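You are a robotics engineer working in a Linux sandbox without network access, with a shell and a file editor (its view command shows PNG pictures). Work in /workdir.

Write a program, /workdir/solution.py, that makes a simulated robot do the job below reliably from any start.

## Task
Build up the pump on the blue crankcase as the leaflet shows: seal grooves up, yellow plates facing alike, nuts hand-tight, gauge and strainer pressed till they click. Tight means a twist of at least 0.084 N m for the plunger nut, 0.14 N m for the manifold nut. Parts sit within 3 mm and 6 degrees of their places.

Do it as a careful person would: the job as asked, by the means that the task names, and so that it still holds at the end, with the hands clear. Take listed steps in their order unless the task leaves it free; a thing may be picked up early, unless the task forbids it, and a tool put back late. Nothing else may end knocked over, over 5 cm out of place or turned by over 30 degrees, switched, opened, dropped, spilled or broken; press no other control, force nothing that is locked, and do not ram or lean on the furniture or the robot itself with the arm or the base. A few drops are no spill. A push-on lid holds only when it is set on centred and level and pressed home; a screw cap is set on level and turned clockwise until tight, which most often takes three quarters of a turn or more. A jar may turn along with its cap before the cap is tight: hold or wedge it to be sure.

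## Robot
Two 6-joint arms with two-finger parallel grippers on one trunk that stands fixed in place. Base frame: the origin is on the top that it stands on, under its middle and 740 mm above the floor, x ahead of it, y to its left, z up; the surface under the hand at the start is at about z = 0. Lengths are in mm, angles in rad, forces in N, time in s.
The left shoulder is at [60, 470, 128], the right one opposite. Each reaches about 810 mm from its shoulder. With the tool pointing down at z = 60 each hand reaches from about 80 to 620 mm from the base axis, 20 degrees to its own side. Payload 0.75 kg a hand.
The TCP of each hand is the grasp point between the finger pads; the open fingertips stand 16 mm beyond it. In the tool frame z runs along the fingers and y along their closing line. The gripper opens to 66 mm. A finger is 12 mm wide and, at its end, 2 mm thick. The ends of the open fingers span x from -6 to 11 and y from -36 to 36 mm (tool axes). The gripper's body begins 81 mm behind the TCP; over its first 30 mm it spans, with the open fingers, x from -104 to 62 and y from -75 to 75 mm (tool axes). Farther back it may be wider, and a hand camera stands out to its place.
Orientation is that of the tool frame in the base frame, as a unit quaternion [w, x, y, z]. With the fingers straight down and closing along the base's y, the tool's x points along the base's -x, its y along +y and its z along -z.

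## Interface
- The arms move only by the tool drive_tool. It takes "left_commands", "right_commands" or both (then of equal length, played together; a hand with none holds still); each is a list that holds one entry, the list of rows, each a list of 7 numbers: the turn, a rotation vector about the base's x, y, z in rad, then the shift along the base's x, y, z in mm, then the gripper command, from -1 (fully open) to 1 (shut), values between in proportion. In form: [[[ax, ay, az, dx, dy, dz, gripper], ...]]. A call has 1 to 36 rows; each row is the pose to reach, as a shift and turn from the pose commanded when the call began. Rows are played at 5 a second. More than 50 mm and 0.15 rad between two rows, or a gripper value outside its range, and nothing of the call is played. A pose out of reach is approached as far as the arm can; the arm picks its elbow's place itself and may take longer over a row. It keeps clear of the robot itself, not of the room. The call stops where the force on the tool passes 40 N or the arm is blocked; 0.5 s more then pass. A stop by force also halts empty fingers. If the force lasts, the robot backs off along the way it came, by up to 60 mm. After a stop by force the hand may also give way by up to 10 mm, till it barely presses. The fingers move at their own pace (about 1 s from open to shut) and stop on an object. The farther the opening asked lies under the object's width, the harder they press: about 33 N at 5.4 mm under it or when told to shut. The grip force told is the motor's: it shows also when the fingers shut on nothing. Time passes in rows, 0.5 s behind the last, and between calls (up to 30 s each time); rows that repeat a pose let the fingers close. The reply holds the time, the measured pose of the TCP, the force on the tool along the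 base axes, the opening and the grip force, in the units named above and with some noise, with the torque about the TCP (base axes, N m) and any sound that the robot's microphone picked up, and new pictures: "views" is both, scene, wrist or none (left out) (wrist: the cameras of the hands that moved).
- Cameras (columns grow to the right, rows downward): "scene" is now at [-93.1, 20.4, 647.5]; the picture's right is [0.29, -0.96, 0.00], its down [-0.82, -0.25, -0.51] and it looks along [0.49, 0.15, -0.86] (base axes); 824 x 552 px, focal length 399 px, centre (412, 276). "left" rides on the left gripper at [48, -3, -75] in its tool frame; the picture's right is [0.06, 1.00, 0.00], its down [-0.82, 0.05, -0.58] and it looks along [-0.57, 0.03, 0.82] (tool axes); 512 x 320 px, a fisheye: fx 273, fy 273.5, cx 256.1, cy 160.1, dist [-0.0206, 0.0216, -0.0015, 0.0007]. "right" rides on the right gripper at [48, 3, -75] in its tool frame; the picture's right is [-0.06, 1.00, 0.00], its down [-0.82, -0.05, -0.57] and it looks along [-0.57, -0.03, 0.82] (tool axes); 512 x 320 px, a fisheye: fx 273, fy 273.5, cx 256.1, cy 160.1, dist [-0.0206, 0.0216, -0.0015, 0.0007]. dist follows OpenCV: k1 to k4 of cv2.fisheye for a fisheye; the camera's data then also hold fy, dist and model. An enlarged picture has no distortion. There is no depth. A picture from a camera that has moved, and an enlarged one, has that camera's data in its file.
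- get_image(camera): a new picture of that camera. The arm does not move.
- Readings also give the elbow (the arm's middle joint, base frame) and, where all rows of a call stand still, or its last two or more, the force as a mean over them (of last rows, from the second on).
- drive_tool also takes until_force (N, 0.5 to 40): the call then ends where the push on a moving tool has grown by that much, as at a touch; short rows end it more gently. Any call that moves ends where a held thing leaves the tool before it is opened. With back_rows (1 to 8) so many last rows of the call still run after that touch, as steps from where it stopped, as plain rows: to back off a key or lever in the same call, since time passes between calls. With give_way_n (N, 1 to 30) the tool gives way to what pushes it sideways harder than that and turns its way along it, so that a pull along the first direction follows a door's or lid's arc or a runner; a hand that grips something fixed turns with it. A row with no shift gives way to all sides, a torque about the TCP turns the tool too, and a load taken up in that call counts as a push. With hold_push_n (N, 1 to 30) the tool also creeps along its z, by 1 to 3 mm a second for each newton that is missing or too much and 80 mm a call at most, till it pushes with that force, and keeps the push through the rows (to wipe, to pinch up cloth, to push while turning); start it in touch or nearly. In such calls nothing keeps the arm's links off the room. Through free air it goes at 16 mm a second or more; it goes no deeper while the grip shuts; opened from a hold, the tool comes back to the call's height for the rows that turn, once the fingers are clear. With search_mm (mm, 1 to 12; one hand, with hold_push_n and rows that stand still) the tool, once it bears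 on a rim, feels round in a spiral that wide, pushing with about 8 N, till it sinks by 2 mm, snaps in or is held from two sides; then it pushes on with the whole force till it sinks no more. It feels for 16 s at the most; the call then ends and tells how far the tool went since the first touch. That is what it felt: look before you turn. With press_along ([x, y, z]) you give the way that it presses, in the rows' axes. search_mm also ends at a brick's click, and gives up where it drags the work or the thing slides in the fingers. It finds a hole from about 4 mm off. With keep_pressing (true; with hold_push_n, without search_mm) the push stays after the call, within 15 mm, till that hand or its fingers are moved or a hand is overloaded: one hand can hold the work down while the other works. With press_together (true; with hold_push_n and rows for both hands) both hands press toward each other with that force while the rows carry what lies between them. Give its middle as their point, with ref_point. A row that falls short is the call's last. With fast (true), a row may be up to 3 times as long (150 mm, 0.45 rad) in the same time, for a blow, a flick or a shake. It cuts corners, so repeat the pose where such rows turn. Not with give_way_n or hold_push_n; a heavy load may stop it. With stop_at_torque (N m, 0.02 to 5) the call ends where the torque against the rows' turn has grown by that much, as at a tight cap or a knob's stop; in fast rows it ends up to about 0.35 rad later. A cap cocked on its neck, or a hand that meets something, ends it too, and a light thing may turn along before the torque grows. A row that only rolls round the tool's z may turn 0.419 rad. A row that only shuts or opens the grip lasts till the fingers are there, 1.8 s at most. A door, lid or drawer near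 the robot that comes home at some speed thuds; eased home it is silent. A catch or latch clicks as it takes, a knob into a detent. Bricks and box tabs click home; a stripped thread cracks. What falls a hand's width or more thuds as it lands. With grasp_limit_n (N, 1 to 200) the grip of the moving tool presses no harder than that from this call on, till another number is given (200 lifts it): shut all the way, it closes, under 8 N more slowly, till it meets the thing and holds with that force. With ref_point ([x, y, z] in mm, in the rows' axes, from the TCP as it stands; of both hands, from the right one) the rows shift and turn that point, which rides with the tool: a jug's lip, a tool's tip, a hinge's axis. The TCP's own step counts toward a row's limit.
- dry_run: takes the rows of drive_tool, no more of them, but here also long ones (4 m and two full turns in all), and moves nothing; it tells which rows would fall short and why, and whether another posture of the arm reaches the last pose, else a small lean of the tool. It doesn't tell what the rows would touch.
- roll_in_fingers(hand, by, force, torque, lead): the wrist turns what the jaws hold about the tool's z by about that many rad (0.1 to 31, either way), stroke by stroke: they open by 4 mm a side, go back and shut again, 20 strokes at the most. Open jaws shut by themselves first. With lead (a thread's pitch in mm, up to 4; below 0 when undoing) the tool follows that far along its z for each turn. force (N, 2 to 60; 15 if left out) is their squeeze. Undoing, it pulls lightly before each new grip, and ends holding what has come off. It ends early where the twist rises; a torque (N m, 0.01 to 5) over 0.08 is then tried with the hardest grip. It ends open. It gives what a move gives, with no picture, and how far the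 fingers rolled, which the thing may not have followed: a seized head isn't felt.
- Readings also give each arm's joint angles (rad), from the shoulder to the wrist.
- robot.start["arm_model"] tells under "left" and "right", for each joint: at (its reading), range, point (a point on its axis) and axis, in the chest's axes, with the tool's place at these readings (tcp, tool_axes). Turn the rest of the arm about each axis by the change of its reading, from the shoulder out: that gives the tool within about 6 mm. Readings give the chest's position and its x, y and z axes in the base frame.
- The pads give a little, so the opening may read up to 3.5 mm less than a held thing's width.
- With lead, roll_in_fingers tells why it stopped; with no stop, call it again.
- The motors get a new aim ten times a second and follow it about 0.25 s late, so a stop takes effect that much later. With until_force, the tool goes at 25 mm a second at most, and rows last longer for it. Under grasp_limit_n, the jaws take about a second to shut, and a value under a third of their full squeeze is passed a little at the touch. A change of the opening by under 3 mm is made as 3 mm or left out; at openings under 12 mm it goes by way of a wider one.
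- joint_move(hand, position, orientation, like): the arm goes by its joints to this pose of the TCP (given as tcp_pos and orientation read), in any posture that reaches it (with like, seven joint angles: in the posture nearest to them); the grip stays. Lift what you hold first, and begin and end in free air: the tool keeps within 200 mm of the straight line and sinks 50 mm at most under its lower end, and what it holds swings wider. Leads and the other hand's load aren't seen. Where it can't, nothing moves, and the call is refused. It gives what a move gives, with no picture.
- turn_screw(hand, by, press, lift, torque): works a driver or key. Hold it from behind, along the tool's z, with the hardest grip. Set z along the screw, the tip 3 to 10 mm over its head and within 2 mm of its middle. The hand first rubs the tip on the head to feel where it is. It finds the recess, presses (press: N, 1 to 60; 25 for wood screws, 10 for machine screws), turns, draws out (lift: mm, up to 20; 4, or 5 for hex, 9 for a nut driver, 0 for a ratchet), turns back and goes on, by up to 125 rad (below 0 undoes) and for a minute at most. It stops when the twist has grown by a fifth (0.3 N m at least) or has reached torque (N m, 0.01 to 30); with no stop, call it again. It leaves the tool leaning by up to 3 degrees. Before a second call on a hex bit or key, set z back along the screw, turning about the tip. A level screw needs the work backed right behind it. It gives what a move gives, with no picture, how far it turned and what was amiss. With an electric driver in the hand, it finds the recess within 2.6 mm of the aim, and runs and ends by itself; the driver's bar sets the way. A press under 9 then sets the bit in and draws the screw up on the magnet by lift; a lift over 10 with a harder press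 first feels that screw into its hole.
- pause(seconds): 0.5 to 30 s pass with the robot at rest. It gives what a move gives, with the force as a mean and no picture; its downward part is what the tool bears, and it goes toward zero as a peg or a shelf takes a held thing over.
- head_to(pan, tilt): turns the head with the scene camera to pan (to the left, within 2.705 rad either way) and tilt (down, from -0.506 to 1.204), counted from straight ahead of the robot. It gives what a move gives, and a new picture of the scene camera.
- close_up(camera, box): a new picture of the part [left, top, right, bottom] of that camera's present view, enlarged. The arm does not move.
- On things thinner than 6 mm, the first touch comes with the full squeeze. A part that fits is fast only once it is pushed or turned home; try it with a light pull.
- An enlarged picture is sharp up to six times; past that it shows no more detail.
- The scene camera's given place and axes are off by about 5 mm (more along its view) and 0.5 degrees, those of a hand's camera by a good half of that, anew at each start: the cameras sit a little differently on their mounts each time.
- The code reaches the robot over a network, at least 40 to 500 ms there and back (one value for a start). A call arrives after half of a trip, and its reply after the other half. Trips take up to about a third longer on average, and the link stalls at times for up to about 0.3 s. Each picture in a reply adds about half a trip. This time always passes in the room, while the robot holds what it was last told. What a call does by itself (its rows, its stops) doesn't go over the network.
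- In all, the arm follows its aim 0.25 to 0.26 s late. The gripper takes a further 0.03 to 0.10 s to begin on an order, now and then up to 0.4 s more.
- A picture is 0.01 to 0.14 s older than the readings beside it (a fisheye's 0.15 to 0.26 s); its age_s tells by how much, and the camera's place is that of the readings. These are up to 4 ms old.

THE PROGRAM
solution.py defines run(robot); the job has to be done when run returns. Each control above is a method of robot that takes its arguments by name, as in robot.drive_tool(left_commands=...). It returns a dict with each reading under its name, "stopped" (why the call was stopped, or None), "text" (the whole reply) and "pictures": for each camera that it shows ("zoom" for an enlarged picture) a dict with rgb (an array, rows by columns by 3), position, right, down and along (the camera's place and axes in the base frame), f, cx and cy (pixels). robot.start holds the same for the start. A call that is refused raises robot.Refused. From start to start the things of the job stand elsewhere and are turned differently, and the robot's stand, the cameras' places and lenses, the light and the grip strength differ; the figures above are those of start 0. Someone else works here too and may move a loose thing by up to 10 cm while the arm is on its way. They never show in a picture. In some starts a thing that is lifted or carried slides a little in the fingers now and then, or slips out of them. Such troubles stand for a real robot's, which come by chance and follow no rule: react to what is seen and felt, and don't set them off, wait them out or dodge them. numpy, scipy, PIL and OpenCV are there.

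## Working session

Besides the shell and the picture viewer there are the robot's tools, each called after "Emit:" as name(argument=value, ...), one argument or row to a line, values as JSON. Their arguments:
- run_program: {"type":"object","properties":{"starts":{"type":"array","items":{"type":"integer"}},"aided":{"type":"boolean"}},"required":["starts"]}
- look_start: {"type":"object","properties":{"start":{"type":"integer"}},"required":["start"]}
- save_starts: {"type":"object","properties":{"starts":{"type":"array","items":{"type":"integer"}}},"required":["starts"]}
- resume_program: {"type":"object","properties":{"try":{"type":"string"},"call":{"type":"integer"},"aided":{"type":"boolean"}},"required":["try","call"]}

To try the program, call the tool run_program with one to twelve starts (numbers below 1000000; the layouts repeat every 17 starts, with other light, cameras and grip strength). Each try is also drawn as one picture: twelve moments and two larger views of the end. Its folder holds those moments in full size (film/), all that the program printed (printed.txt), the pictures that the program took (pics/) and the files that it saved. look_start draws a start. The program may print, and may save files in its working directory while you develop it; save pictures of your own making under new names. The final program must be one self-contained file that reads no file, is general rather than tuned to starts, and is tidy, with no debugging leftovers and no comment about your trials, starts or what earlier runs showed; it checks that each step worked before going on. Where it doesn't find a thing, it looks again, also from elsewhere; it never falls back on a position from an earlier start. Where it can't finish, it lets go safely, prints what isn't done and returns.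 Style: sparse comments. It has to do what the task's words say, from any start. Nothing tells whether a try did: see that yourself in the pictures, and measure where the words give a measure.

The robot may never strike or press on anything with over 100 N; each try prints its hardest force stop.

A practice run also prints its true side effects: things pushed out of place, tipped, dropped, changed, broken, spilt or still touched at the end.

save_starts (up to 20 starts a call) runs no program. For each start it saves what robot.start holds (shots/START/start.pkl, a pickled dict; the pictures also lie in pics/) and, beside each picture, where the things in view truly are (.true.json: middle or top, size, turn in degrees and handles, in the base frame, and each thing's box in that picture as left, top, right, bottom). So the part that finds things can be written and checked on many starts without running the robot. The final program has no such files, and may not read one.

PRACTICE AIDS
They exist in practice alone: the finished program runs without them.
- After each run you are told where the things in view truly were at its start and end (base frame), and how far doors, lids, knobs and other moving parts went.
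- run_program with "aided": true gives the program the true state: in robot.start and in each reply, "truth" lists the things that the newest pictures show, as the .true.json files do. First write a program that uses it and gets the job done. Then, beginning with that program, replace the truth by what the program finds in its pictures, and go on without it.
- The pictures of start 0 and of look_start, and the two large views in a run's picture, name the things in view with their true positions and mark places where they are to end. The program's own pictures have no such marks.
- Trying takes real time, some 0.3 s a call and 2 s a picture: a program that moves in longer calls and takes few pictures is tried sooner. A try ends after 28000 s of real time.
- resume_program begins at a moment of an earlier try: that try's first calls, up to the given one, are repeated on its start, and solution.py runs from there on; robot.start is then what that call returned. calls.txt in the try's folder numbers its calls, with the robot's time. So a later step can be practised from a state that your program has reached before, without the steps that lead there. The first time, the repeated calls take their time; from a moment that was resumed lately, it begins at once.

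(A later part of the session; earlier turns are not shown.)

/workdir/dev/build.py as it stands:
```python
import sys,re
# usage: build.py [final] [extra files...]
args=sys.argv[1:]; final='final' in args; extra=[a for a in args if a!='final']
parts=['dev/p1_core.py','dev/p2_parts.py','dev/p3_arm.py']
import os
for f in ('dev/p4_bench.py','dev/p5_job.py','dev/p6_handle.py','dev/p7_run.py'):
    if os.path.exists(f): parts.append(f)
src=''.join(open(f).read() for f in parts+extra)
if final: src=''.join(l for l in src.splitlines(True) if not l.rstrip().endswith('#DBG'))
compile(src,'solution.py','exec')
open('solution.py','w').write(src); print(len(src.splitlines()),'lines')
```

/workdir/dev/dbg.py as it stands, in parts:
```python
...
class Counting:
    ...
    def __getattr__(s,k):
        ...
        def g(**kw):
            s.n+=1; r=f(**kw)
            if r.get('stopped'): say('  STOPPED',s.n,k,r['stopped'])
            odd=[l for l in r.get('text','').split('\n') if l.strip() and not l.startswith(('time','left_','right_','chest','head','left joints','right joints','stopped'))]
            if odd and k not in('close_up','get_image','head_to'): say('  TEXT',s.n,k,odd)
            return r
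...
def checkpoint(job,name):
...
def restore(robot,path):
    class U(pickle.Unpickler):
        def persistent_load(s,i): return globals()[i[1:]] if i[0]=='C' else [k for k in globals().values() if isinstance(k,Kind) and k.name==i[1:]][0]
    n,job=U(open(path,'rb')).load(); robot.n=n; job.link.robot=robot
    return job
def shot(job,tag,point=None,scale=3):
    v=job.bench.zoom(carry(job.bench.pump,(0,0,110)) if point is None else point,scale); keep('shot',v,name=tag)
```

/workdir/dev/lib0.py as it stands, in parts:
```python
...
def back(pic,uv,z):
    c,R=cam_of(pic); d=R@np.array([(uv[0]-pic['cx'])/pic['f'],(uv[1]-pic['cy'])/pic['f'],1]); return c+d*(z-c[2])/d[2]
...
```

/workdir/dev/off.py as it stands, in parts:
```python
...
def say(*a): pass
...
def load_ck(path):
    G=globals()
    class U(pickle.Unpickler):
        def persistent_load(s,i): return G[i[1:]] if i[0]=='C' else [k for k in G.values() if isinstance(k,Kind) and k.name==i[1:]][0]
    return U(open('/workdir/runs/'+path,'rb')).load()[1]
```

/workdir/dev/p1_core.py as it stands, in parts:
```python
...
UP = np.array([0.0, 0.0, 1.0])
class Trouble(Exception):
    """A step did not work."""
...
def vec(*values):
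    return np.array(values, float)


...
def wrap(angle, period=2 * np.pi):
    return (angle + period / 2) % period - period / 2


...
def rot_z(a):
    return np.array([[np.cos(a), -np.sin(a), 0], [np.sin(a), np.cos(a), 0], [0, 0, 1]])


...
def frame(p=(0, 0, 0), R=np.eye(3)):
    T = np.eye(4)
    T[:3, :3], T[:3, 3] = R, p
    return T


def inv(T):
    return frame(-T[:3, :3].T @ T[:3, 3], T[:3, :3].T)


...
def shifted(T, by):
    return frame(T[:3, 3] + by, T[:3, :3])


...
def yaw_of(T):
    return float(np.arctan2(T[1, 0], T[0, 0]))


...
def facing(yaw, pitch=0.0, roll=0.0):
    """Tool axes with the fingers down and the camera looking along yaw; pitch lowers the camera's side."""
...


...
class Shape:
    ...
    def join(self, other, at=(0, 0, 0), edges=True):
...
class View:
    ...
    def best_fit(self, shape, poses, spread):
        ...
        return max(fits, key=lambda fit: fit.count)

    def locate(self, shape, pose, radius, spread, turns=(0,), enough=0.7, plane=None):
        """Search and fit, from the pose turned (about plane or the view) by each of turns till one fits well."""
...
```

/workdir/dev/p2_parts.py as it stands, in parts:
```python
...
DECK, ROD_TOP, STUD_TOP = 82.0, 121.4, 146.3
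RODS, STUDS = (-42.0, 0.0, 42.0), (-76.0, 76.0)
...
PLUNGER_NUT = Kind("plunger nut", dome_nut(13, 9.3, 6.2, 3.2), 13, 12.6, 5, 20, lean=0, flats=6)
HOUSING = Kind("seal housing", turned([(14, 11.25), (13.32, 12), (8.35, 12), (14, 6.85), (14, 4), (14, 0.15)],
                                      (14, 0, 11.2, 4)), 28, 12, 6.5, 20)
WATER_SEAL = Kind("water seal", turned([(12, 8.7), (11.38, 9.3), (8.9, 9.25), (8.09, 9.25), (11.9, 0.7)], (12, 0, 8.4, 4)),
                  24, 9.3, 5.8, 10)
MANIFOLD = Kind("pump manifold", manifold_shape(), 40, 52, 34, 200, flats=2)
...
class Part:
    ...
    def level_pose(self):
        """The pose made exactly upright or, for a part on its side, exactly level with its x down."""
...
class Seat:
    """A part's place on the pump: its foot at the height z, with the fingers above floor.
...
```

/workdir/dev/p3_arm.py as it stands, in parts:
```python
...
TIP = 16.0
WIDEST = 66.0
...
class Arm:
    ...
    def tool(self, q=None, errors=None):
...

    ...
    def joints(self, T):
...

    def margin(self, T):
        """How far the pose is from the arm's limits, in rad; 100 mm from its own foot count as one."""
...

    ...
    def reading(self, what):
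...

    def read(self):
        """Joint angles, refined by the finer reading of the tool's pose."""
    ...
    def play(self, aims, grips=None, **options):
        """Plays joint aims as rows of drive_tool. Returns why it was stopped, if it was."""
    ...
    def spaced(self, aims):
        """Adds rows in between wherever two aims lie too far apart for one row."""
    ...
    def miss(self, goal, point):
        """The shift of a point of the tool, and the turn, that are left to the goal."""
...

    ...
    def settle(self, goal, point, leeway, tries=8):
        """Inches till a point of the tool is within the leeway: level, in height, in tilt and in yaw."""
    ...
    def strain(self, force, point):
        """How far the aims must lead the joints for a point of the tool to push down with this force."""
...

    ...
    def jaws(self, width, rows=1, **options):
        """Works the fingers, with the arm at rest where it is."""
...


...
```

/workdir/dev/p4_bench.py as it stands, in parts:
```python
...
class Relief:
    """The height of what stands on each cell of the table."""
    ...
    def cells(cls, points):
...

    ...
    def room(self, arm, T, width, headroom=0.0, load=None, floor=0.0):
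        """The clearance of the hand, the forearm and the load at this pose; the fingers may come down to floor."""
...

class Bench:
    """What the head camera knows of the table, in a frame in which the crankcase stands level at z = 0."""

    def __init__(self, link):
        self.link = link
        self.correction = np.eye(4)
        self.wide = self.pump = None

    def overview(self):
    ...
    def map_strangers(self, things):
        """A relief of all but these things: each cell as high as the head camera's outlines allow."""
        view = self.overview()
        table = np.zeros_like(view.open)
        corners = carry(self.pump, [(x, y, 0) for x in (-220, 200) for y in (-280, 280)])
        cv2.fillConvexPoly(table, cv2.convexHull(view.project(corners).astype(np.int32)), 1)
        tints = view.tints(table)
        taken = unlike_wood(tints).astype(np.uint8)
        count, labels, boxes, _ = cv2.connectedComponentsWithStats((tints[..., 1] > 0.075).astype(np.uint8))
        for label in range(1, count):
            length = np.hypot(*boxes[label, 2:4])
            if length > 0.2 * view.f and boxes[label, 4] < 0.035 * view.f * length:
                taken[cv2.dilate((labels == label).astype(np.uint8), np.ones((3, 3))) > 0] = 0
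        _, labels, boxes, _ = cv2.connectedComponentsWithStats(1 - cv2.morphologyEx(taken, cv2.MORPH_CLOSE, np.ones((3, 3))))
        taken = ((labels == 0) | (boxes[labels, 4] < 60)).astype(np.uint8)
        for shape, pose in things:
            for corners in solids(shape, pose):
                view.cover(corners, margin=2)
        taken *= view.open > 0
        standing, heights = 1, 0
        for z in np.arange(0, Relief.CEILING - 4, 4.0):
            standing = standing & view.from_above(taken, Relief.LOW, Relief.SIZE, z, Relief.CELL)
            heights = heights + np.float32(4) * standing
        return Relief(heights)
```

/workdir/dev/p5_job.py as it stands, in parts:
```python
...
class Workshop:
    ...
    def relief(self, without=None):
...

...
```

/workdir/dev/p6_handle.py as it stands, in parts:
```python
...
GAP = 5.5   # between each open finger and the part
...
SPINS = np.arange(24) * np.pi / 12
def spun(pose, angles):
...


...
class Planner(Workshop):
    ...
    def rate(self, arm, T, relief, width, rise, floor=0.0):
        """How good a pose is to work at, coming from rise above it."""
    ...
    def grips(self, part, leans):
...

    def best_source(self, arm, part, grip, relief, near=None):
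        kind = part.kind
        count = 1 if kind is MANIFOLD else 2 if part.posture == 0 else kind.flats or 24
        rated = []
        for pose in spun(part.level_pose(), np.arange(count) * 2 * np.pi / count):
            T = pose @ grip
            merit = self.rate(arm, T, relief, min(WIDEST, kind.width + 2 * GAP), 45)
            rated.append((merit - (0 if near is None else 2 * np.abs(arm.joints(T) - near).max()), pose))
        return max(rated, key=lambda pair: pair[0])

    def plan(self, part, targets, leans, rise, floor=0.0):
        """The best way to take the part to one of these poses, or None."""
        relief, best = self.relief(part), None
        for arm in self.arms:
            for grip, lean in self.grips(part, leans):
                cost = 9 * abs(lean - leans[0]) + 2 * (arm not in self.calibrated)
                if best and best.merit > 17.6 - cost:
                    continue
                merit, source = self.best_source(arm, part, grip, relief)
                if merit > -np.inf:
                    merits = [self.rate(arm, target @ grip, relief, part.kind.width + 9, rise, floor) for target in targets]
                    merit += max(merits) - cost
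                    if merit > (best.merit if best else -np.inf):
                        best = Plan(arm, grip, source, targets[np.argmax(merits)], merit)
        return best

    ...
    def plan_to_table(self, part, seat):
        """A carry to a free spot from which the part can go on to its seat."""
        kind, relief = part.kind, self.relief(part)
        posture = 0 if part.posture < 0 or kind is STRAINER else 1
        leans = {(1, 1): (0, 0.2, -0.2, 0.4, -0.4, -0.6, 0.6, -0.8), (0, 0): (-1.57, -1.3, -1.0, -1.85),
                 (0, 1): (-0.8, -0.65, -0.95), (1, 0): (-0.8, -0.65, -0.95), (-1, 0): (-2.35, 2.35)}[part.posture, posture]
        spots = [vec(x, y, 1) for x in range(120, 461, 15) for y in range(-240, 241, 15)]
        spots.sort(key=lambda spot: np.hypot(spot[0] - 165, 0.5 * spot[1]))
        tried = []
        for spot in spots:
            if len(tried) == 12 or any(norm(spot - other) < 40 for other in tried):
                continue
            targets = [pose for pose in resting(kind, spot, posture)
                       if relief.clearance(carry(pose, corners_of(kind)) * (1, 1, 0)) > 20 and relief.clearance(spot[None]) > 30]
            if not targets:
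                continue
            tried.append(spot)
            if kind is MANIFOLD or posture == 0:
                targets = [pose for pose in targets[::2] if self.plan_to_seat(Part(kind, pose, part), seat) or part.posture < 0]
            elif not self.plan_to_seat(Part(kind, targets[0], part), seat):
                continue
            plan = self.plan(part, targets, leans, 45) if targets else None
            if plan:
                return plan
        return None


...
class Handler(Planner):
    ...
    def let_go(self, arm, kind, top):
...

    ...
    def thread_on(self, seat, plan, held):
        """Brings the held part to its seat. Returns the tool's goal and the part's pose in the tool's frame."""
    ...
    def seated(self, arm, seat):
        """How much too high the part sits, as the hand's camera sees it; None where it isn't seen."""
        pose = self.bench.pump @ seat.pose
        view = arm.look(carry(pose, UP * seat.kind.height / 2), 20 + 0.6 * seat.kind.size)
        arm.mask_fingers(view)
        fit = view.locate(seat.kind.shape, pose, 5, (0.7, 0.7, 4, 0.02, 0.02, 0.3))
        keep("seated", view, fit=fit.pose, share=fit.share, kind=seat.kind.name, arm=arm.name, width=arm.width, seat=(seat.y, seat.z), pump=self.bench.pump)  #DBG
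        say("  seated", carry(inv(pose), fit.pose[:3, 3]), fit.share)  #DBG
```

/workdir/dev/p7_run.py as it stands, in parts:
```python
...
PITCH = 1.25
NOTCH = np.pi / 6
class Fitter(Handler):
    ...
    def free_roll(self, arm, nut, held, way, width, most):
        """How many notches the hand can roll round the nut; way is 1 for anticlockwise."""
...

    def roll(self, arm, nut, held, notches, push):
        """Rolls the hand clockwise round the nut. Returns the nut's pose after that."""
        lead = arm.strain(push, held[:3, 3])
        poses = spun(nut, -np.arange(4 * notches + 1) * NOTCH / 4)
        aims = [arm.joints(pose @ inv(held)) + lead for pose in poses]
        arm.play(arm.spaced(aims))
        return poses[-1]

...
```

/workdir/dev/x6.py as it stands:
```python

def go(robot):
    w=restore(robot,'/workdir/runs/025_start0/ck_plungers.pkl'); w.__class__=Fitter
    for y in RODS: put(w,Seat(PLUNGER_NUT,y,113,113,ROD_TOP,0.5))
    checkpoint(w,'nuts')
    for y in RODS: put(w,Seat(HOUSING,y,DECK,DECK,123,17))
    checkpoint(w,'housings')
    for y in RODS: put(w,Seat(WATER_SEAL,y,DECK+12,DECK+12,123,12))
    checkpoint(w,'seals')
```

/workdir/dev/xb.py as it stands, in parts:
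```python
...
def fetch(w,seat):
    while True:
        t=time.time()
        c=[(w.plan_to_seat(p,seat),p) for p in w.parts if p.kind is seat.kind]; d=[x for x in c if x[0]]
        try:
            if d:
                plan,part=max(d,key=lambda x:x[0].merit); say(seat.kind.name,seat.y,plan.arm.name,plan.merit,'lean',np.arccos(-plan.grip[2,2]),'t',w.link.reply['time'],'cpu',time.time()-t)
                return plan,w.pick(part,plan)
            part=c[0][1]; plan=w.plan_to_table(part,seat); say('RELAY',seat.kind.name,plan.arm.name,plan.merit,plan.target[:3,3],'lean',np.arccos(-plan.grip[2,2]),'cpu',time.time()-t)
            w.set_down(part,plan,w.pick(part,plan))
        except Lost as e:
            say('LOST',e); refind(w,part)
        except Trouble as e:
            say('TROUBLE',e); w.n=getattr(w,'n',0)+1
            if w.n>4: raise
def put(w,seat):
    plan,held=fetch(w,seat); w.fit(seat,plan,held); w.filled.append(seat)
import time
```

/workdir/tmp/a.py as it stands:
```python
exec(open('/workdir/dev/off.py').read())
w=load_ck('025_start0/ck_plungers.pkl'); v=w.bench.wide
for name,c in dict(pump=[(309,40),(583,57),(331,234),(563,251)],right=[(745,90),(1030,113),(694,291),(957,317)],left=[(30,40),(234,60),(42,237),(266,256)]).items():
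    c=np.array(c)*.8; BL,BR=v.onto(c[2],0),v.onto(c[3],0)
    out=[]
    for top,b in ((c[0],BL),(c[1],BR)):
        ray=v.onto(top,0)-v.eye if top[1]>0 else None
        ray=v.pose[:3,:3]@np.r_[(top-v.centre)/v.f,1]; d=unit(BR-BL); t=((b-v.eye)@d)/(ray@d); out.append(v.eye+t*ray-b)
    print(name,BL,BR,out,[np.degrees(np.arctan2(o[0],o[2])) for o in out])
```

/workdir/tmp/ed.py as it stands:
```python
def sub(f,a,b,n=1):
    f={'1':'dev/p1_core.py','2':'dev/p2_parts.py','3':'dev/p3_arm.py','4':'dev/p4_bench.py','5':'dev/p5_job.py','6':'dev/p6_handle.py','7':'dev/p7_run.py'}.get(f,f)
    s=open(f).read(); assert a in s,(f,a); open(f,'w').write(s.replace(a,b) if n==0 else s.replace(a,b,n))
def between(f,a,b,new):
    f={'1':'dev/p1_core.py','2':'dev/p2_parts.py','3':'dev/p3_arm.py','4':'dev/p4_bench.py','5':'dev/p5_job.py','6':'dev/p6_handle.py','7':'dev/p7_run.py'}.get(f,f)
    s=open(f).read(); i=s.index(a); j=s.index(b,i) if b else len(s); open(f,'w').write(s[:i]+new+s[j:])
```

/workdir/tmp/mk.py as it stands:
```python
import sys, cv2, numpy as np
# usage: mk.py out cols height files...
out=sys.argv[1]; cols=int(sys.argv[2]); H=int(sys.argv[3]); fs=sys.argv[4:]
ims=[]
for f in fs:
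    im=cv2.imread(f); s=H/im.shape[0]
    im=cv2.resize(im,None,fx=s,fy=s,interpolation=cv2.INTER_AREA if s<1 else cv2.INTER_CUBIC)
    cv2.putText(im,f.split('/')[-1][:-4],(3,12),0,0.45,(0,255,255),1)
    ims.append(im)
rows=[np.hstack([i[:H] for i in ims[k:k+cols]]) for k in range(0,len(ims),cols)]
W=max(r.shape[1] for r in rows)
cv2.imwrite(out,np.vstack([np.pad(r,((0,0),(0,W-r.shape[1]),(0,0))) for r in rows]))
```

View /workdir/tmp/o.png

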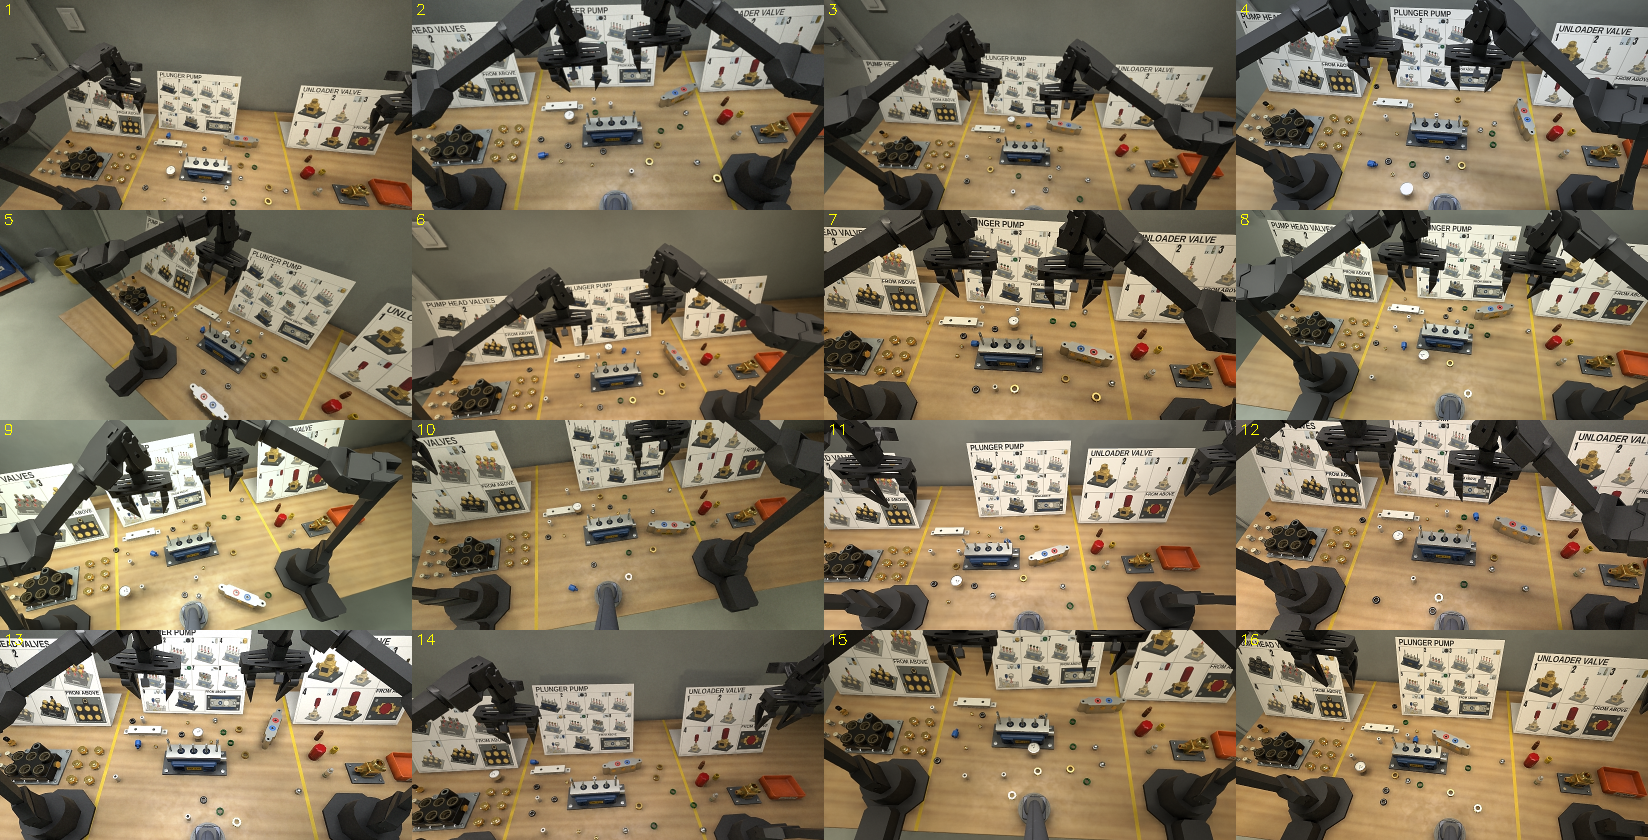

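```bash
cd /workdir; python - <<'E'
exec(open('tmp/ed.py').read())
sub('4','''        return Relief(heights)
''' if False else '''            heights = heights + np.float32(4) * standing
        return Relief(heights)''','''            heights = heights + np.float32(4) * standing
        return Relief(lean_back(heights, Relief.cells(self.pump[:3, 3])[0] + 50))''')
sub('4','''class Bench:''','''def lean_back(heights, first):
    """From this column on, what hides a long stretch of the table is a leaflet, and leans back."""
    depth = np.zeros_like(heights)
    for column in range(first, heights.shape[1]):
        depth[:, column] = (depth[:, column - 1] + Relief.CELL) * (heights[:, column] > 0)
    stretch = depth.copy()
    for column in range(heights.shape[1] - 2, first - 1, -1):
        stretch[:, column] = np.maximum(depth[:, column], stretch[:, column + 1] * (depth[:, column] > 0))
    return np.where(stretch > 120, np.minimum(heights, 12 + 2 * depth), heights)


class Bench:''')
between('7','    def roll(',None,'''    def roll(self, arm, nut, held, notches, push=0.0, fast=False):
        """Rolls the hand round the nut, anticlockwise. Returns the nut's pose after that."""
        lead = arm.strain(push, held[:3, 3])
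        poses = spun(nut, np.linspace(0, notches * NOTCH, abs(notches) * (2 if fast else 4) + 1))
        aims = [arm.joints(pose @ inv(held)) + lead for pose in poses]
        arm.play(arm.spaced(aims[:1]) + aims[1:] + aims[-1:] * fast, fast=fast)
        return poses[-1]

    def screw_on(self, seat, plan, held):
        arm, kind = plan.arm, seat.kind
        wide, way = kind.width + 8, seat.entry - seat.z - 1
        start = shifted(plan.target, way * UP)
        plan.target = plan.target @ frame(R=rot_z(NOTCH * self.free_roll(arm, start, held, 1, wide, 6)))
        goal, held = self.thread_on(seat, plan, held)
        home, flats, turns = goal @ held, arm.width, 0
        nut = shifted(home, way * UP)
        for stroke in range(70):
            notches = max(2, self.free_roll(arm, nut, held, -1, wide, 10))
            early = turns + notches / 12 < way / PITCH - 0.6
            for count in (notches - 1, 1) if early else (1,) * notches:
                nut = self.roll(arm, nut, held, -count, 3, early and stroke > 0)
                turns += count / 12
                slipping = abs(arm.width - flats) > 0.5
                if slipping:
                    break
            say("  stroke", stroke, notches, turns, arm.width, arm.reading("wrist_torque")[2], arm.miss(nut @ inv(held), held[:3, 3])[:3], self.link.reply["time"], nut_truth(self, arm))  #DBG
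            if slipping:
                break
            arm.jaws(wide)
            held = frame((1.5, 0, TIP + 2.5), facing(0).T)
            nut = frame(home[:3, 3] + UP * max(0, way - PITCH * turns), rot_z(yaw_of(arm.tool() @ held)))
            nut = self.roll(arm, nut, held, max(2, self.free_roll(arm, nut, held, 1, wide, 10) // 2 * 2), fast=True)
            arm.settle(nut @ inv(held), held[:3, 3], vec(1.8, 1.5, 0.03, 0.06))
            arm.jaws(0, grasp_limit_n=27)
        self.let_go(arm, kind, seat.z + kind.height)
        self.seated(arm, seat)
''')
sub('dev/dbg.py',"'stopped'))]","'stopped','stops so far'))]")
sub('dev/xb.py','import time','''def nut_truth(w,arm):
    v=w.link.robot.close_up(camera=arm.name,box=[156,100,356,300])
    return [(t['centre'][1:],t['yaw'],t['tilt'],t['foot_top_z']) for t in v.get('truth',[]) if 'nut' in t['name'] and t['centre'][2]>100 and abs(t['centre'][1]-arm.tool()[1,3])<20]
import time''')
sub('dev/x6.py',"w.__class__=Fitter\n","w.__class__=Fitter\n    w.strangers=Relief(lean_back(w.strangers.heights,Relief.cells(w.bench.pump[:3,3])[0]+50))\n")
sub('tmp/a.py' ,'exec','exec')
open('tmp/a.py','w').write('''exec(open('/workdir/dev/off.py').read())
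w=load_ck('025_start0/ck_plungers.pkl'); w.__class__=Fitter
w.strangers=Relief(lean_back(w.strangers.heights,Relief.cells(w.bench.pump[:3,3])[0]+50))
p=[p for p in w.parts if p.kind is PLUNGER_NUT and p.pose[1,3]>450][0]; print(p.pose[:3,3]); arm=w.arms[0]
rel=w.relief(p)
for grip,lean in w.grips(p,(0,.2,-.2,.4,-.4,.6,-.6,-.8)):
    out=[]
    for pose in spun(p.level_pose(),SPINS[::4]):
        T=pose@grip
        out.append('%.2f:%d'%(arm.margin(T),rel.room(arm,T,24)))
    print(lean,' '.join(out))
''')
E
python tmp/a.py; python dev/build.py dev/dbg.py dev/xb.py dev/x6.py
```

```text
[488.41 477.81   0.  ]
0 0.77:-44 0.62:-29 0.00:-12 0.77:-22 0.77:-31 0.77:-13
0.2 0.72:-27 0.49:-16 -0.03:-27 0.73:-37 0.60:-38 0.50:-7
-0.2 0.72:-56 0.60:-38 0.08:-8 0.71:-8 0.68:-24 0.64:-23
0.4 0.72:-13 0.41:-6 -0.05:-41 0.66:-50 0.49:-38 0.22:-4
-0.4 0.65:-70 0.48:-38 0.21:-2 0.71:1 0.57:-46 0.50:-39
0.6 0.76:1 0.38:-23 -0.05:-52 0.57:-59 0.46:-38 -0.01:1
-0.6 0.56:-86 0.45:-38 -0.02:5 0.75:-10 0.44:-67 0.28:-52
-0.8 0.46:-100 0.53:-100 0.09:-100 0.69:-100 0.27:-100 -0.00:-100
1536 lines
```

```bash
cd /workdir; python - <<'E'
exec(open('tmp/ed.py').read())
sub('4','12 + 2 * depth','4 + 1.8 * depth')
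between('6','    def best_source(','    def plan(self','''    def best_source(self, arm, part, grip, relief, near=None):
        """The best of the poses that the part may be taken to have. A nut turns a little as the fingers close."""
        kind, rated = part.kind, []
        spins = SPINS[:1] if kind is MANIFOLD else SPINS[::12] if part.posture == 0 else SPINS
        for spin, pose in zip(spins, spun(part.level_pose(), spins)):
            askew = abs(wrap(spin, np.pi / 3)) * (kind.flats == 6)
            if askew < 0.3:
                T = pose @ grip
                merit = self.rate(arm, T, relief, min(WIDEST, kind.width + 2 * GAP), 45) - 12 * askew
                rated.append((merit - (0 if near is None else 2 * np.abs(arm.joints(T) - near).max()), pose))
        return max(rated, key=lambda pair: pair[0])

''')
sub('6','(1, 1): (0, 0.2, -0.2, 0.4, -0.4, -0.6, 0.6, -0.8)','(1, 1): (0, 0.2, -0.2, 0.4, -0.4, -0.6, 0.6, 0.8, -0.8)')
sub('tmp/a.py','SPINS[::4]','SPINS')
sub('tmp/a.py',"'%.2f:%d'%(arm.margin(T),rel.room(arm,T,24))","'%d'%(rel.room(arm,T,24)) if arm.margin(T)>.05 else '.'")
sub('tmp/a.py',",-.8))",",.8))")
E
python tmp/a.py; python dev/build.py dev/dbg.py dev/xb.py dev/x6.py
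```

```text
[488.41 477.81   0.  ]
0 -43 -17 -8 -16 -29 -31 -31 . . -10 -18 -21 -21 -8 -6 -18 -31 -31 -33 -17 -13 -22 -40 -43
0.2 -26 -8 1 -2 -16 -31 . . . -21 -29 -35 -36 -18 -21 -33 -33 -29 -17 -5 -6 -20 -25 -22
-0.2 -55 -29 -22 -31 -36 -31 -20 . -8 -2 -5 -5 -5 1 -2 -4 -24 -29 -33 -34 -19 -23 -43 -55
0.4 -10 -2 -2 -2 -3 -20 . . . -33 -37 -46 -46 -33 -35 -44 -33 -21 -4 -2 -4 -9 -8 -6
-0.4 -66 -44 -33 -43 -36 -22 -4 . -2 6 7 1 1 7 7 -22 -43 -41 -34 -39 -37 -35 -44 -66
0.6 1 -6 -4 -2 -20 -22 . . . -40 -41 -58 -56 -44 -46 -46 -30 -11 -2 . . 1 -4 -5
-0.6 -83 -58 -45 -46 -32 -12 . . . 10 -2 -10 -10 -6 -8 -40 -63 -66 -52 -39 -48 -39 -55 -84
0.8 -2 -12 -22 -20 -48 -61 . . . -52 -57 -71 -67 -54 -57 -44 -25 -12 -4 . 5 1 -8 -14
1538 lines
```

Emit:
resume_program(
  try="025_start0",
  call=276,
  aided=true,
)

```text
start 0: the program did not end by itself; ended at 52487 s after 15712 calls; force stops 0; side effects: none; picture: runs/029_start0/film.png
truly, at the start (base frame, mm): oil seal middle [114.0, 195.0, 4.0], turned 106.0 degrees; ceramic plunger middle [358.0, 158.0, 15.0], turned -38.0 degrees; seal housing middle [74.0, 136.0, 6.0], turned 48.0 degrees; water seal middle [320.0, -45.0, 5.0], turned -178.0 degrees; oil seal middle [118.0, 340.0, 4.0], turned 164.0 degrees; ceramic plunger middle [278.0, 363.0, 15.0], turned -100.0 degrees; seal housing middle [430.0, 104.0, 6.0], turned -146.0 degrees; water seal middle [182.0, 28.0, 5.0], turned -80.0 degrees; oil seal middle [363.0, 287.0, 4.0], turned -81.0 degrees; ceramic plunger middle [422.0, 183.0, 15.0], turned 82.0 degrees; seal housing middle [294.0, -183.0, 6.0], turned 66.0 degrees; water seal middle [344.0, -103.0, 5.0], turned -30.0 degrees; pump manifold middle [453.0, -75.0, 26.0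], turned 100.0 degrees; plunger nut middle [475.0, 198.0, 6.0], turned 56.0 degrees; plunger nut middle [484.0, 466.0, 6.0], turned 72.0 degrees; plunger nut middle [317.0, 377.0, 6.0], turned -56.0 degrees
truly, at the end (base frame, mm): oil seal middle [275.0, 108.0, 77.0], turned -150.0 degrees; ceramic plunger middle [275.0, 108.0, 98.0], turned 22.0 degrees; seal housing middle [74.0, 136.0, 6.0], turned 48.0 degrees; water seal middle [320.0, -45.0, 5.0], turned -178.0 degrees; oil seal middle [275.0, 192.0, 77.0], turned 132.0 degrees; ceramic plunger middle [275.0, 150.0, 98.0], turned 0.0 degrees; seal housing middle [430.0, 104.0, 6.0], turned -146.0 degrees; water seal middle [182.0, 28.0, 5.0], turned -80.0 degrees; oil seal middle [275.0, 150.0, 77.0], turned -151.0 degrees; ceramic plunger middle [275.0, 192.0, 98.0], turned -90.0 degrees; seal housing middle [294.0, -183.0, 6.0], turned 66.0 degrees; water seal middle [344.0, -103.0, 5.0], turned -30.0 degrees; pump manifold middle [453.0, -75.0, 26.0], turned 100.0 degrees; plunger nut middle [275.0, 108.0, 123.0], turned 138.0 degrees; plunger nut middle [275.0, 150.0, 123.0], turned -170.0 degrees; manifold nut middle [256.0, -126.0, 10.0], turned -152.0 degrees
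```

```bash
cd /workdir; grep -v "settled\|   lower" runs/029_start0/say.txt | cut -c1-200 | head -75; du -sh runs/029_start0
```

```text
plunger nut -42.0 left 16.0 lean 0.0 t 450.3 cpu 1.815
  see plunger nut [482.84 205.61   0.82] moved [ 0.22 -4.09  0.82] 0.577
  see plunger nut [483.37 205.43   1.18] moved [ 0.52 -0.18  0.36] 0.72
  shut 12.3 17.9 [-0.41  0.01 -0.02] 473.4
  held [ 0.76  0.12 19.55] change [ 0.16  0.11 -1.05 -0.28  0.5   0.24] 0.542 12.3
  held [ 1.24  0.03 18.37] change [-0.48 -0.07  1.18 -0.22  0.22  0.  ] 0.71 12.3
  pump [-0.36 -0.08  0.21  0.01 -0.01  0.04] 0.977
  peck (0, 0) 0.184 483.8
  stroke 0 8 0.667 12.3 0.15 [-1.06 -0.01  0.23] 492.5 [([108.0, 126.0], 136.0, 0, [120.0, 132.0])]
  stroke 1 8 1.333 12.3 0.16 [-1.66  0.03  1.35] 507.2 [([108.0, 125.0], -44.0, 0, [119.0, 131.0])]
  stroke 2 8 2.0 12.3 0.12 [-0.15 -0.23 -0.14] 520.8 [([108.0, 125.0], 137.0, 0, [118.0, 131.0])]
  stroke 3 8 2.667 12.0 0.19 [-1.81 -0.13  0.29] 534.1 [([108.0, 124.0], -43.0, 0, [118.0, 130.0])]
  stroke 4 8 3.25 14.3 0.18 [ 0.47 -0.08  0.65] 546.1 [([108.0, 123.0], 138.0, 0, [117.0, 130.0])]
  seated [-0.16 -0.2   3.64] 0.784
plunger nut 0.0 left 16.0 lean 0.0 t 548.9 cpu 0.783
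  see plunger nut [325.12 385.1    0.57] moved [ 2.64 -1.7   0.57] 0.672
  see plunger nut [325.11 384.9    0.58] moved [-0.01 -0.2   0.  ] 0.642
  shut 12.3 19.6 [0.43 0.71 0.46] 570.5
  held [ 0.73  0.   19.12] change [ 0.18  0.   -1.05 -0.03  1.05 -0.07] 0.634 12.3
  held [ 1.06 -0.01 18.37] change [-0.35 -0.02  0.74 -0.19  0.72  0.19] 0.725 12.3
  pump [ 0.14 -0.17 -0.11  0.08 -0.05  0.01] 0.989
  peck (0, 0) 0.41 585.2
  stroke 0 8 0.667 12.3 0.14 [-0.15 -0.49  0.68] 594.0 [([150.0, 126.0], 136.0, 0, [120.0, 132.0])]
  stroke 1 8 1.333 12.3 0.15 [-0.74 -0.46  1.11] 609.4 [([150.0, 125.0], -103.0, 0, [119.0, 131.0])]
  stroke 2 8 2.0 12.3 0.14 [-1.18 -0.4   1.02] 623.9 [([150.0, 124.0], 17.0, 0, [118.0, 130.0])]
  stroke 3 8 2.583 14.0 0.15 [-0.28 -0.75 -0.36] 636.9 [([150.0, 123.0], -169.0, 0, [117.0, 130.0])]
  seated [-0.4   0.69  1.09] 0.268
RELAY plunger nut left 8.858 [165.   0.   0.] lean 0.4 cpu 2.925
  see plunger nut [469.71 479.24   0.03] moved [-18.69   1.44   0.03] 0.258
LOST the plunger nut is not where it was
RELAY plunger nut left 8.858 [165.   0.   0.] lean 0.4 cpu 2.079
  see plunger nut [485.53 480.76  -0.62] moved [-2.88  2.95 -0.62] 0.066
LOST the plunger nut is not where it was
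RELAY plunger nut left 8.858 [165.   0.   0.] lean 0.4 cpu 2.338
  see plunger nut [484.61 481.02  -0.36] moved [-3.8   3.21 -0.36] 0.087
LOST the plunger nut is not where it was
RELAY plunger nut left 8.858 [165.   0.   0.] lean 0.4 cpu 2.693
  see plunger nut [486.33 480.66  -0.  ] moved [-2.08  2.86 -0.  ] 0.058
LOST the plunger nut is not where it was
RELAY plunger nut left 8.858 [165.   0.   0.] lean 0.4 cpu 2.205
  see plunger nut [487.2  480.44   0.43] moved [-1.21  2.63  0.43] 0.069
LOST the plunger nut is not where it was
RELAY plunger nut left 8.858 [165.   0.   0.] lean 0.4 cpu 2.206
  see plunger nut [485.17 481.01  -0.47] moved [-3.24  3.2  -0.47] 0.075
LOST the plunger nut is not where it was
RELAY plunger nut left 8.858 [165.   0.   0.] lean 0.4 cpu 2.007
  see plunger nut [486.71 480.81  -0.57] moved [-1.7   3.   -0.57] 0.075
LOST the plunger nut is not where it was
RELAY plunger nut left 8.858 [165.   0.   0.] lean 0.4 cpu 2.21
  see plunger nut [484.97 480.62  -0.37] moved [-3.44  2.81 -0.37] 0.085
LOST the plunger nut is not where it was
RELAY plunger nut left 8.858 [165.   0.   0.] lean 0.4 cpu 2.367
  see plunger nut [485.08 468.55  -0.13] moved [-3.33 -9.26 -0.13] 0.051
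LOST the plunger nut is not where it was
RELAY plunger nut left 8.858 [165.   0.   0.] lean 0.4 cpu 2.287
  see plunger nut [483.13 480.75  -0.53] moved [-5.28  2.94 -0.53] 0.069
LOST the plunger nut is not where it was
RELAY plunger nut left 8.858 [165.   0.   0.] lean 0.4 cpu 2.912
  see plunger nut [485.42 480.93  -0.31] moved [-2.99  3.12 -0.31] 0.091
LOST the plunger nut is not where it was
RELAY plunger nut left 8.858 [165.   0.   0.] lean 0.4 cpu 2.256
  see plunger nut [485.12 481.04  -0.32] moved [-3.28  3.24 -0.32] 0.081
LOST the plunger nut is not where it was
RELAY plunger nut left 8.858 [165.   0.   0.] lean 0.4 cpu 2.254
  see plunger nut [484.89 468.4   -0.19] moved [-3.52 -9.4  -0.19] 0.043
LOST the plunger nut is not where it was
RELAY plunger nut left 8.858 [165.   0.   0.] lean 0.4 cpu 2.594
  see plunger nut [485.75 480.61  -0.15] moved [-2.66  2.81 -0.15] 0.082
LOST the plunger nut is not where it was
RELAY plunger nut left 8.858 [165.   0.   0.] lean 0.4 cpu 3.769
  see plunger nut [486.43 480.83  -1.18] moved [-1.98  3.02 -1.18] 0.097
LOST the plunger nut is not where it was
RELAY plunger nut left 8.858 [165.   0.   0.] lean 0.4 cpu 2.331
  see plunger nut [485.36 480.68  -1.29] moved [-3.05  2.88 -1.29] 0.061
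LOST the plunger nut is not where it was
4.3G	runs/029_start0
```

```bash
cd /workdir
python - <<'E'
exec(open('tmp/ed.py').read())
sub('dev/dbg.py',"            s.n+=1; r=f(**kw)","            if time.time()-T0>LIMIT: say('WALL CLOCK GUARD'); raise SystemExit('wall clock guard')\n            s.n+=1; r=f(**kw)")
sub('dev/dbg.py',"LOG=[]","LOG=[]\nimport time,signal\nT0=time.time(); LIMIT=900")
E
ls runs/029_start0; ls runs/029_start0/pics | head -60 | tr '\n' ' '
```

```text
calls.txt
film
film.png
pics
printed.txt
say.txt
solution.py
10000_scene.json 10000_scene.png 10003_zoom.json 10003_zoom.png 10005_scene.json 10005_scene.png 10006_scene.json 10006_scene.png 10009_zoom.json 10009_zoom.png 1000_zoom.json 1000_zoom.png 10011_scene.json 10011_scene.png 10012_scene.json 10012_scene.png 10015_zoom.json 10015_zoom.png 10017_scene.json 10017_scene.png 10018_scene.json 10018_scene.png 10021_zoom.json 10021_zoom.png 10023_scene.json 10023_scene.png 10024_scene.json 10024_scene.png 10027_zoom.json 10027_zoom.png 10029_scene.json 10029_scene.png 1002_scene.json 1002_scene.png 10030_scene.json 10030_scene.png 10033_zoom.json 10033_zoom.png 10035_scene.json 10035_scene.png 10036_scene.json 10036_scene.png 10039_zoom.json 10039_zoom.png 1003_scene.json 1003_scene.png 10041_scene.json 10041_scene.png 10042_scene.json 10042_scene.png 10045_zoom.json 10045_zoom.png 10047_scene.json 10047_scene.png 10048_scene.json 10048_scene.png 10051_zoom.json 10051_zoom.png 10053_scene.json 10053_scene.png 
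```

```bash
cd /workdir/runs/029_start0/pics; ls | grep png | sort -n | head -60 | tail -34 | tr '\n' ' '; mkdir ../keep; for f in $(ls | sort -n | head -130); do mv $f ../keep/; done; cd ..; rm -rf pics; cd keep; python ../../../tmp/mk.py /workdir/tmp/o.png 4 330 $(ls | grep zoom.png | sort -n | sed -n '23,30p')
```

```text
445_scene.png 446_scene.png 449_zoom.png 451_scene.png 452_scene.png 455_zoom.png 457_scene.png 458_scene.png 461_zoom.png 463_scene.png 464_scene.png 467_zoom.png 469_scene.png 470_scene.png 473_zoom.png 475_scene.png 476_scene.png 479_zoom.png 481_scene.png 482_scene.png 485_zoom.png 487_scene.png 488_scene.png 491_zoom.png 493_scene.png 494_scene.png 497_zoom.png 499_scene.png 500_scene.png 503_zoom.png 505_scene.png 506_scene.png 509_zoom.png 511_scene.png 
```

View /workdir/tmp/o.png

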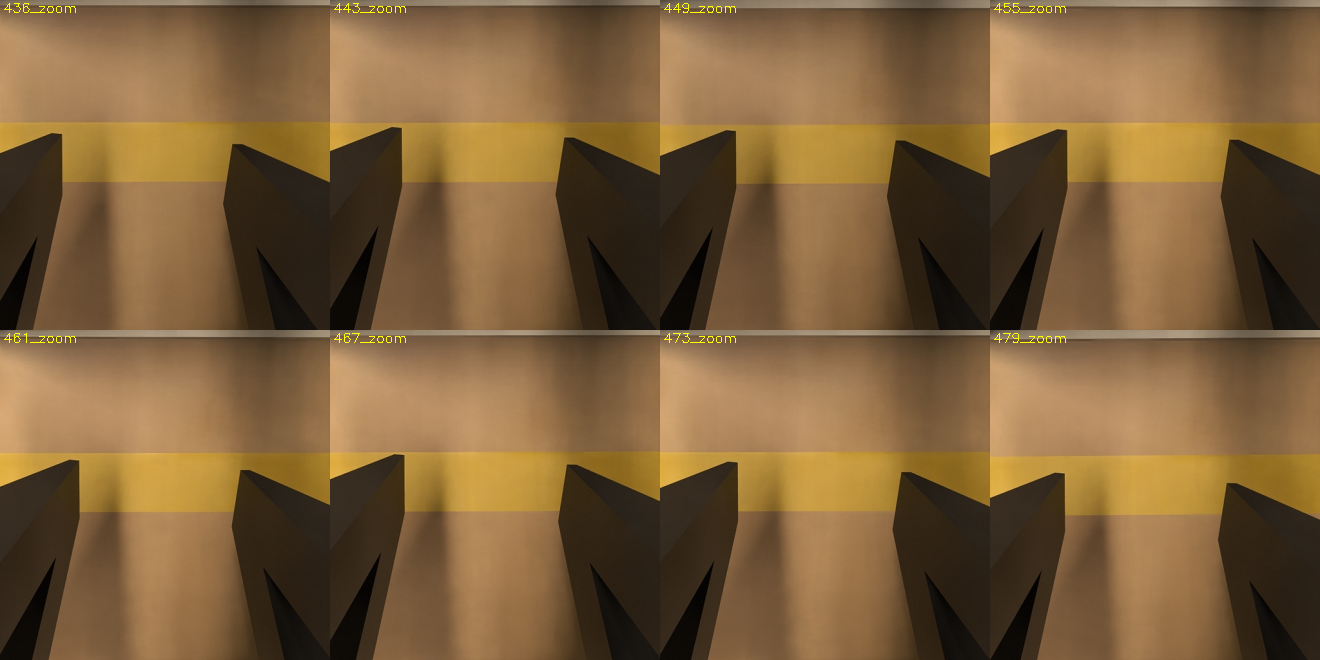

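```bash
cd /workdir; python - <<'E'
exec(open('tmp/ed.py').read())
between('7','    def roll(',None,'''    def roll(self, arm, nut, held, notches, push=0.0):
        """Rolls the hand round the nut: anticlockwise and briskly, or clockwise. Returns the nut's pose after that."""
        lead, back = arm.strain(push, held[:3, 3]), notches > 0
        poses = spun(nut, np.linspace(0, notches * NOTCH, abs(notches) * (2 if back else 4) + 1))
        aims = [arm.joints(pose @ inv(held)) + lead for pose in poses]
        arm.play(arm.spaced(aims[:1]) + aims[1:] + aims[-1:] * back, fast=back)
        return poses[-1]

    def screw_on(self, seat, plan, held):
        """Turns the nut down till it twice forces the fingers apart, which takes about twice the twist asked for."""
        arm, kind = plan.arm, seat.kind
        wide, way = kind.width + 9, seat.entry - seat.z - 1
        start = shifted(plan.target, way * UP)
        plan.target = plan.target @ frame(R=rot_z(NOTCH * self.free_roll(arm, start, held, 1, wide, 6)))
        goal, held = self.thread_on(seat, plan, held)
        home, flats, turns, slips = goal @ held, arm.width, 0, 0
        nut = shifted(home, way * UP)
        for stroke in range(45):
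            notches = max(2, self.free_roll(arm, nut, held, -1, wide, 10))
            early = turns + notches / 12 < way / PITCH - 0.3 and not slips
            before = turns
            for count in (notches - 1, 1) if early else (1,) * notches:
                nut = self.roll(arm, nut, held, -count, 3)
                turns += count / 12
                if abs(arm.width - flats) > 0.5:
                    slips = slips * (turns - before < 0.2) + 1
                    break
            else:
                slips = 0
            say("  stroke", stroke, notches, turns, slips, arm.width, arm.reading("wrist_torque")[2], arm.miss(nut @ inv(held), held[:3, 3])[:3], self.link.reply["time"], nut_truth(self, arm))  #DBG
            if slips > 1:
                break
            arm.jaws(wide)
            held = frame((1.5, 0, TIP + 2.5), facing(0).T)
            nut = frame(home[:3, 3] + UP * max(0, way - PITCH * turns), rot_z(yaw_of(arm.tool() @ held)))
            notches = self.free_roll(arm, nut, held, 1, wide, 3 if slips else 10)
            nut = self.roll(arm, nut, held, max(1, notches - 1 + notches % 2) if slips else max(2, notches // 2 * 2))
            arm.settle(nut @ inv(held), held[:3, 3], vec(1.8, 1.5, 0.03, 0.06))
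            arm.jaws(0, grasp_limit_n=27)
        self.let_go(arm, kind, seat.z + kind.height)
        self.seated(arm, seat)
''')
sub('6','''        fit = view.locate(seat.kind.shape, pose, 5, (0.7, 0.7, 4, 0.02, 0.02, 0.3))
''','''        starts = [shifted(pose, high * UP) for high in (0, 2, 4, 7)]
        starts = [T for start in starts for T in spun(start, SPINS[:4] if seat.kind.flats == 6 else [0])]
        fit = view.best_fit(seat.kind.shape, starts, (0.4, 0.4, 3, 0.01, 0.01, 0.3))
''')
sub('dev/xb.py',"    while True:\n","    for _ in range(5):\n")
sub('dev/xb.py',"            if w.n>4: raise\n","            if w.n>4: raise\n    raise Trouble('gave up')\n")
open('dev/x6.py','w').write('''
def go(robot):
    w=restore(robot,'/workdir/runs/025_start0/ck_plungers.pkl'); w.__class__=Fitter
    w.strangers=Relief(lean_back(w.strangers.heights,Relief.cells(w.bench.pump[:3,3])[0]+50))
    for y in RODS[:1]: put(w,Seat(PLUNGER_NUT,y,113,113,ROD_TOP,0.5))
    checkpoint(w,'nuts')
    for y in RODS: put(w,Seat(HOUSING,y,DECK,DECK,123,17))
    checkpoint(w,'housings')
    for y in RODS: put(w,Seat(WATER_SEAL,y,DECK+12,DECK+12,123,12))
    checkpoint(w,'seals'); shot(w,'seals')
    put(w,Seat(MANIFOLD,0,DECK,DECK,STUD_TOP,8))
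    checkpoint(w,'manifold'); shot(w,'manifold')
''')
E
python dev/build.py dev/dbg.py dev/xb.py dev/x6.py
```

```text
1551 lines
```

Emit:
resume_program(
  try="025_start0",
  call=276,
  aided=true,
)

```text
start 0: the program crashed; ended at 1113 s after 364 calls; force stops 0; side effects: none; picture: runs/030_start0/film.png
truly, at the start (base frame, mm): oil seal middle [114.0, 195.0, 4.0], turned 106.0 degrees; ceramic plunger middle [358.0, 158.0, 15.0], turned -38.0 degrees; seal housing middle [74.0, 136.0, 6.0], turned 48.0 degrees; water seal middle [320.0, -45.0, 5.0], turned -178.0 degrees; oil seal middle [118.0, 340.0, 4.0], turned 164.0 degrees; ceramic plunger middle [278.0, 363.0, 15.0], turned -100.0 degrees; seal housing middle [430.0, 104.0, 6.0], turned -146.0 degrees; water seal middle [182.0, 28.0, 5.0], turned -80.0 degrees; oil seal middle [363.0, 287.0, 4.0], turned -81.0 degrees; ceramic plunger middle [422.0, 183.0, 15.0], turned 82.0 degrees; seal housing middle [294.0, -183.0, 6.0], turned 66.0 degrees; water seal middle [344.0, -103.0, 5.0], turned -30.0 degrees; pump manifold middle [453.0, -75.0, 26.0], turned 100.0 degrees; plunger nut middle [475.0, 198.0, 6.0], turned 56.0 degrees; plunger nut middle [484.0, 466.0, 6.0], turned 72.0 degrees; plunger nut middle [317.0, 377.0, 6.0], turned -56.0 degrees
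truly, at the end (base frame, mm): oil seal middle [275.0, 108.0, 77.0], turned -150.0 degrees; ceramic plunger middle [275.0, 108.0, 98.0], turned 21.0 degrees; seal housing middle [275.0, 108.0, 88.0], turned 165.0 degrees; water seal middle [320.0, -45.0, 5.0], turned -178.0 degrees; oil seal middle [275.0, 192.0, 77.0], turned 132.0 degrees; ceramic plunger middle [275.0, 150.0, 98.0], turned 4.0 degrees; seal housing middle [276.0, 149.0, 88.0], turned 45.0 degrees; water seal middle [322.0, -44.0, 14.0], turned -179.0 degrees; oil seal middle [275.0, 150.0, 77.0], turned -151.0 degrees; ceramic plunger middle [275.0, 192.0, 98.0], turned -91.0 degrees; seal housing middle [276.0, 192.0, 88.0], turned -73.0 degrees; water seal middle [344.0, -103.0, 5.0], turned -30.0 degrees; pump manifold middle [453.0, -75.0, 26.0], turned 100.0 degrees; plunger nut middle [275.0, 108.0, 119.0], turned 28.0 degrees; plunger nut middle [484.0, 466.0, 6.0], turned 72.0 degrees; plunger nut middle [317.0, 377.0, 6.0], turned -56.0 degrees
Traceback (most recent call last):
  File "solution.py", line 1497, in run
    try: go(Counting(robot))
         ~~^^^^^^^^^^^^^^^^^
  File "solution.py", line 1548, in go
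    for y in RODS: put(w,Seat(WATER_SEAL,y,DECK+12,DECK+12,123,12))
                   ~~~^^^^^^^^^^^^^^^^^^^^^^^^^^^^^^^^^^^^^^^^^^^^^
  File "solution.py", line 1535, in put
    plan,held=fetch(w,seat); w.fit(seat,plan,held); w.filled.append(seat)
              ~~~~~^^^^^^^^
  File "solution.py", line 1533, in fetch
    raise Trouble('gave up')
<run_path>.Trouble: gave up
```

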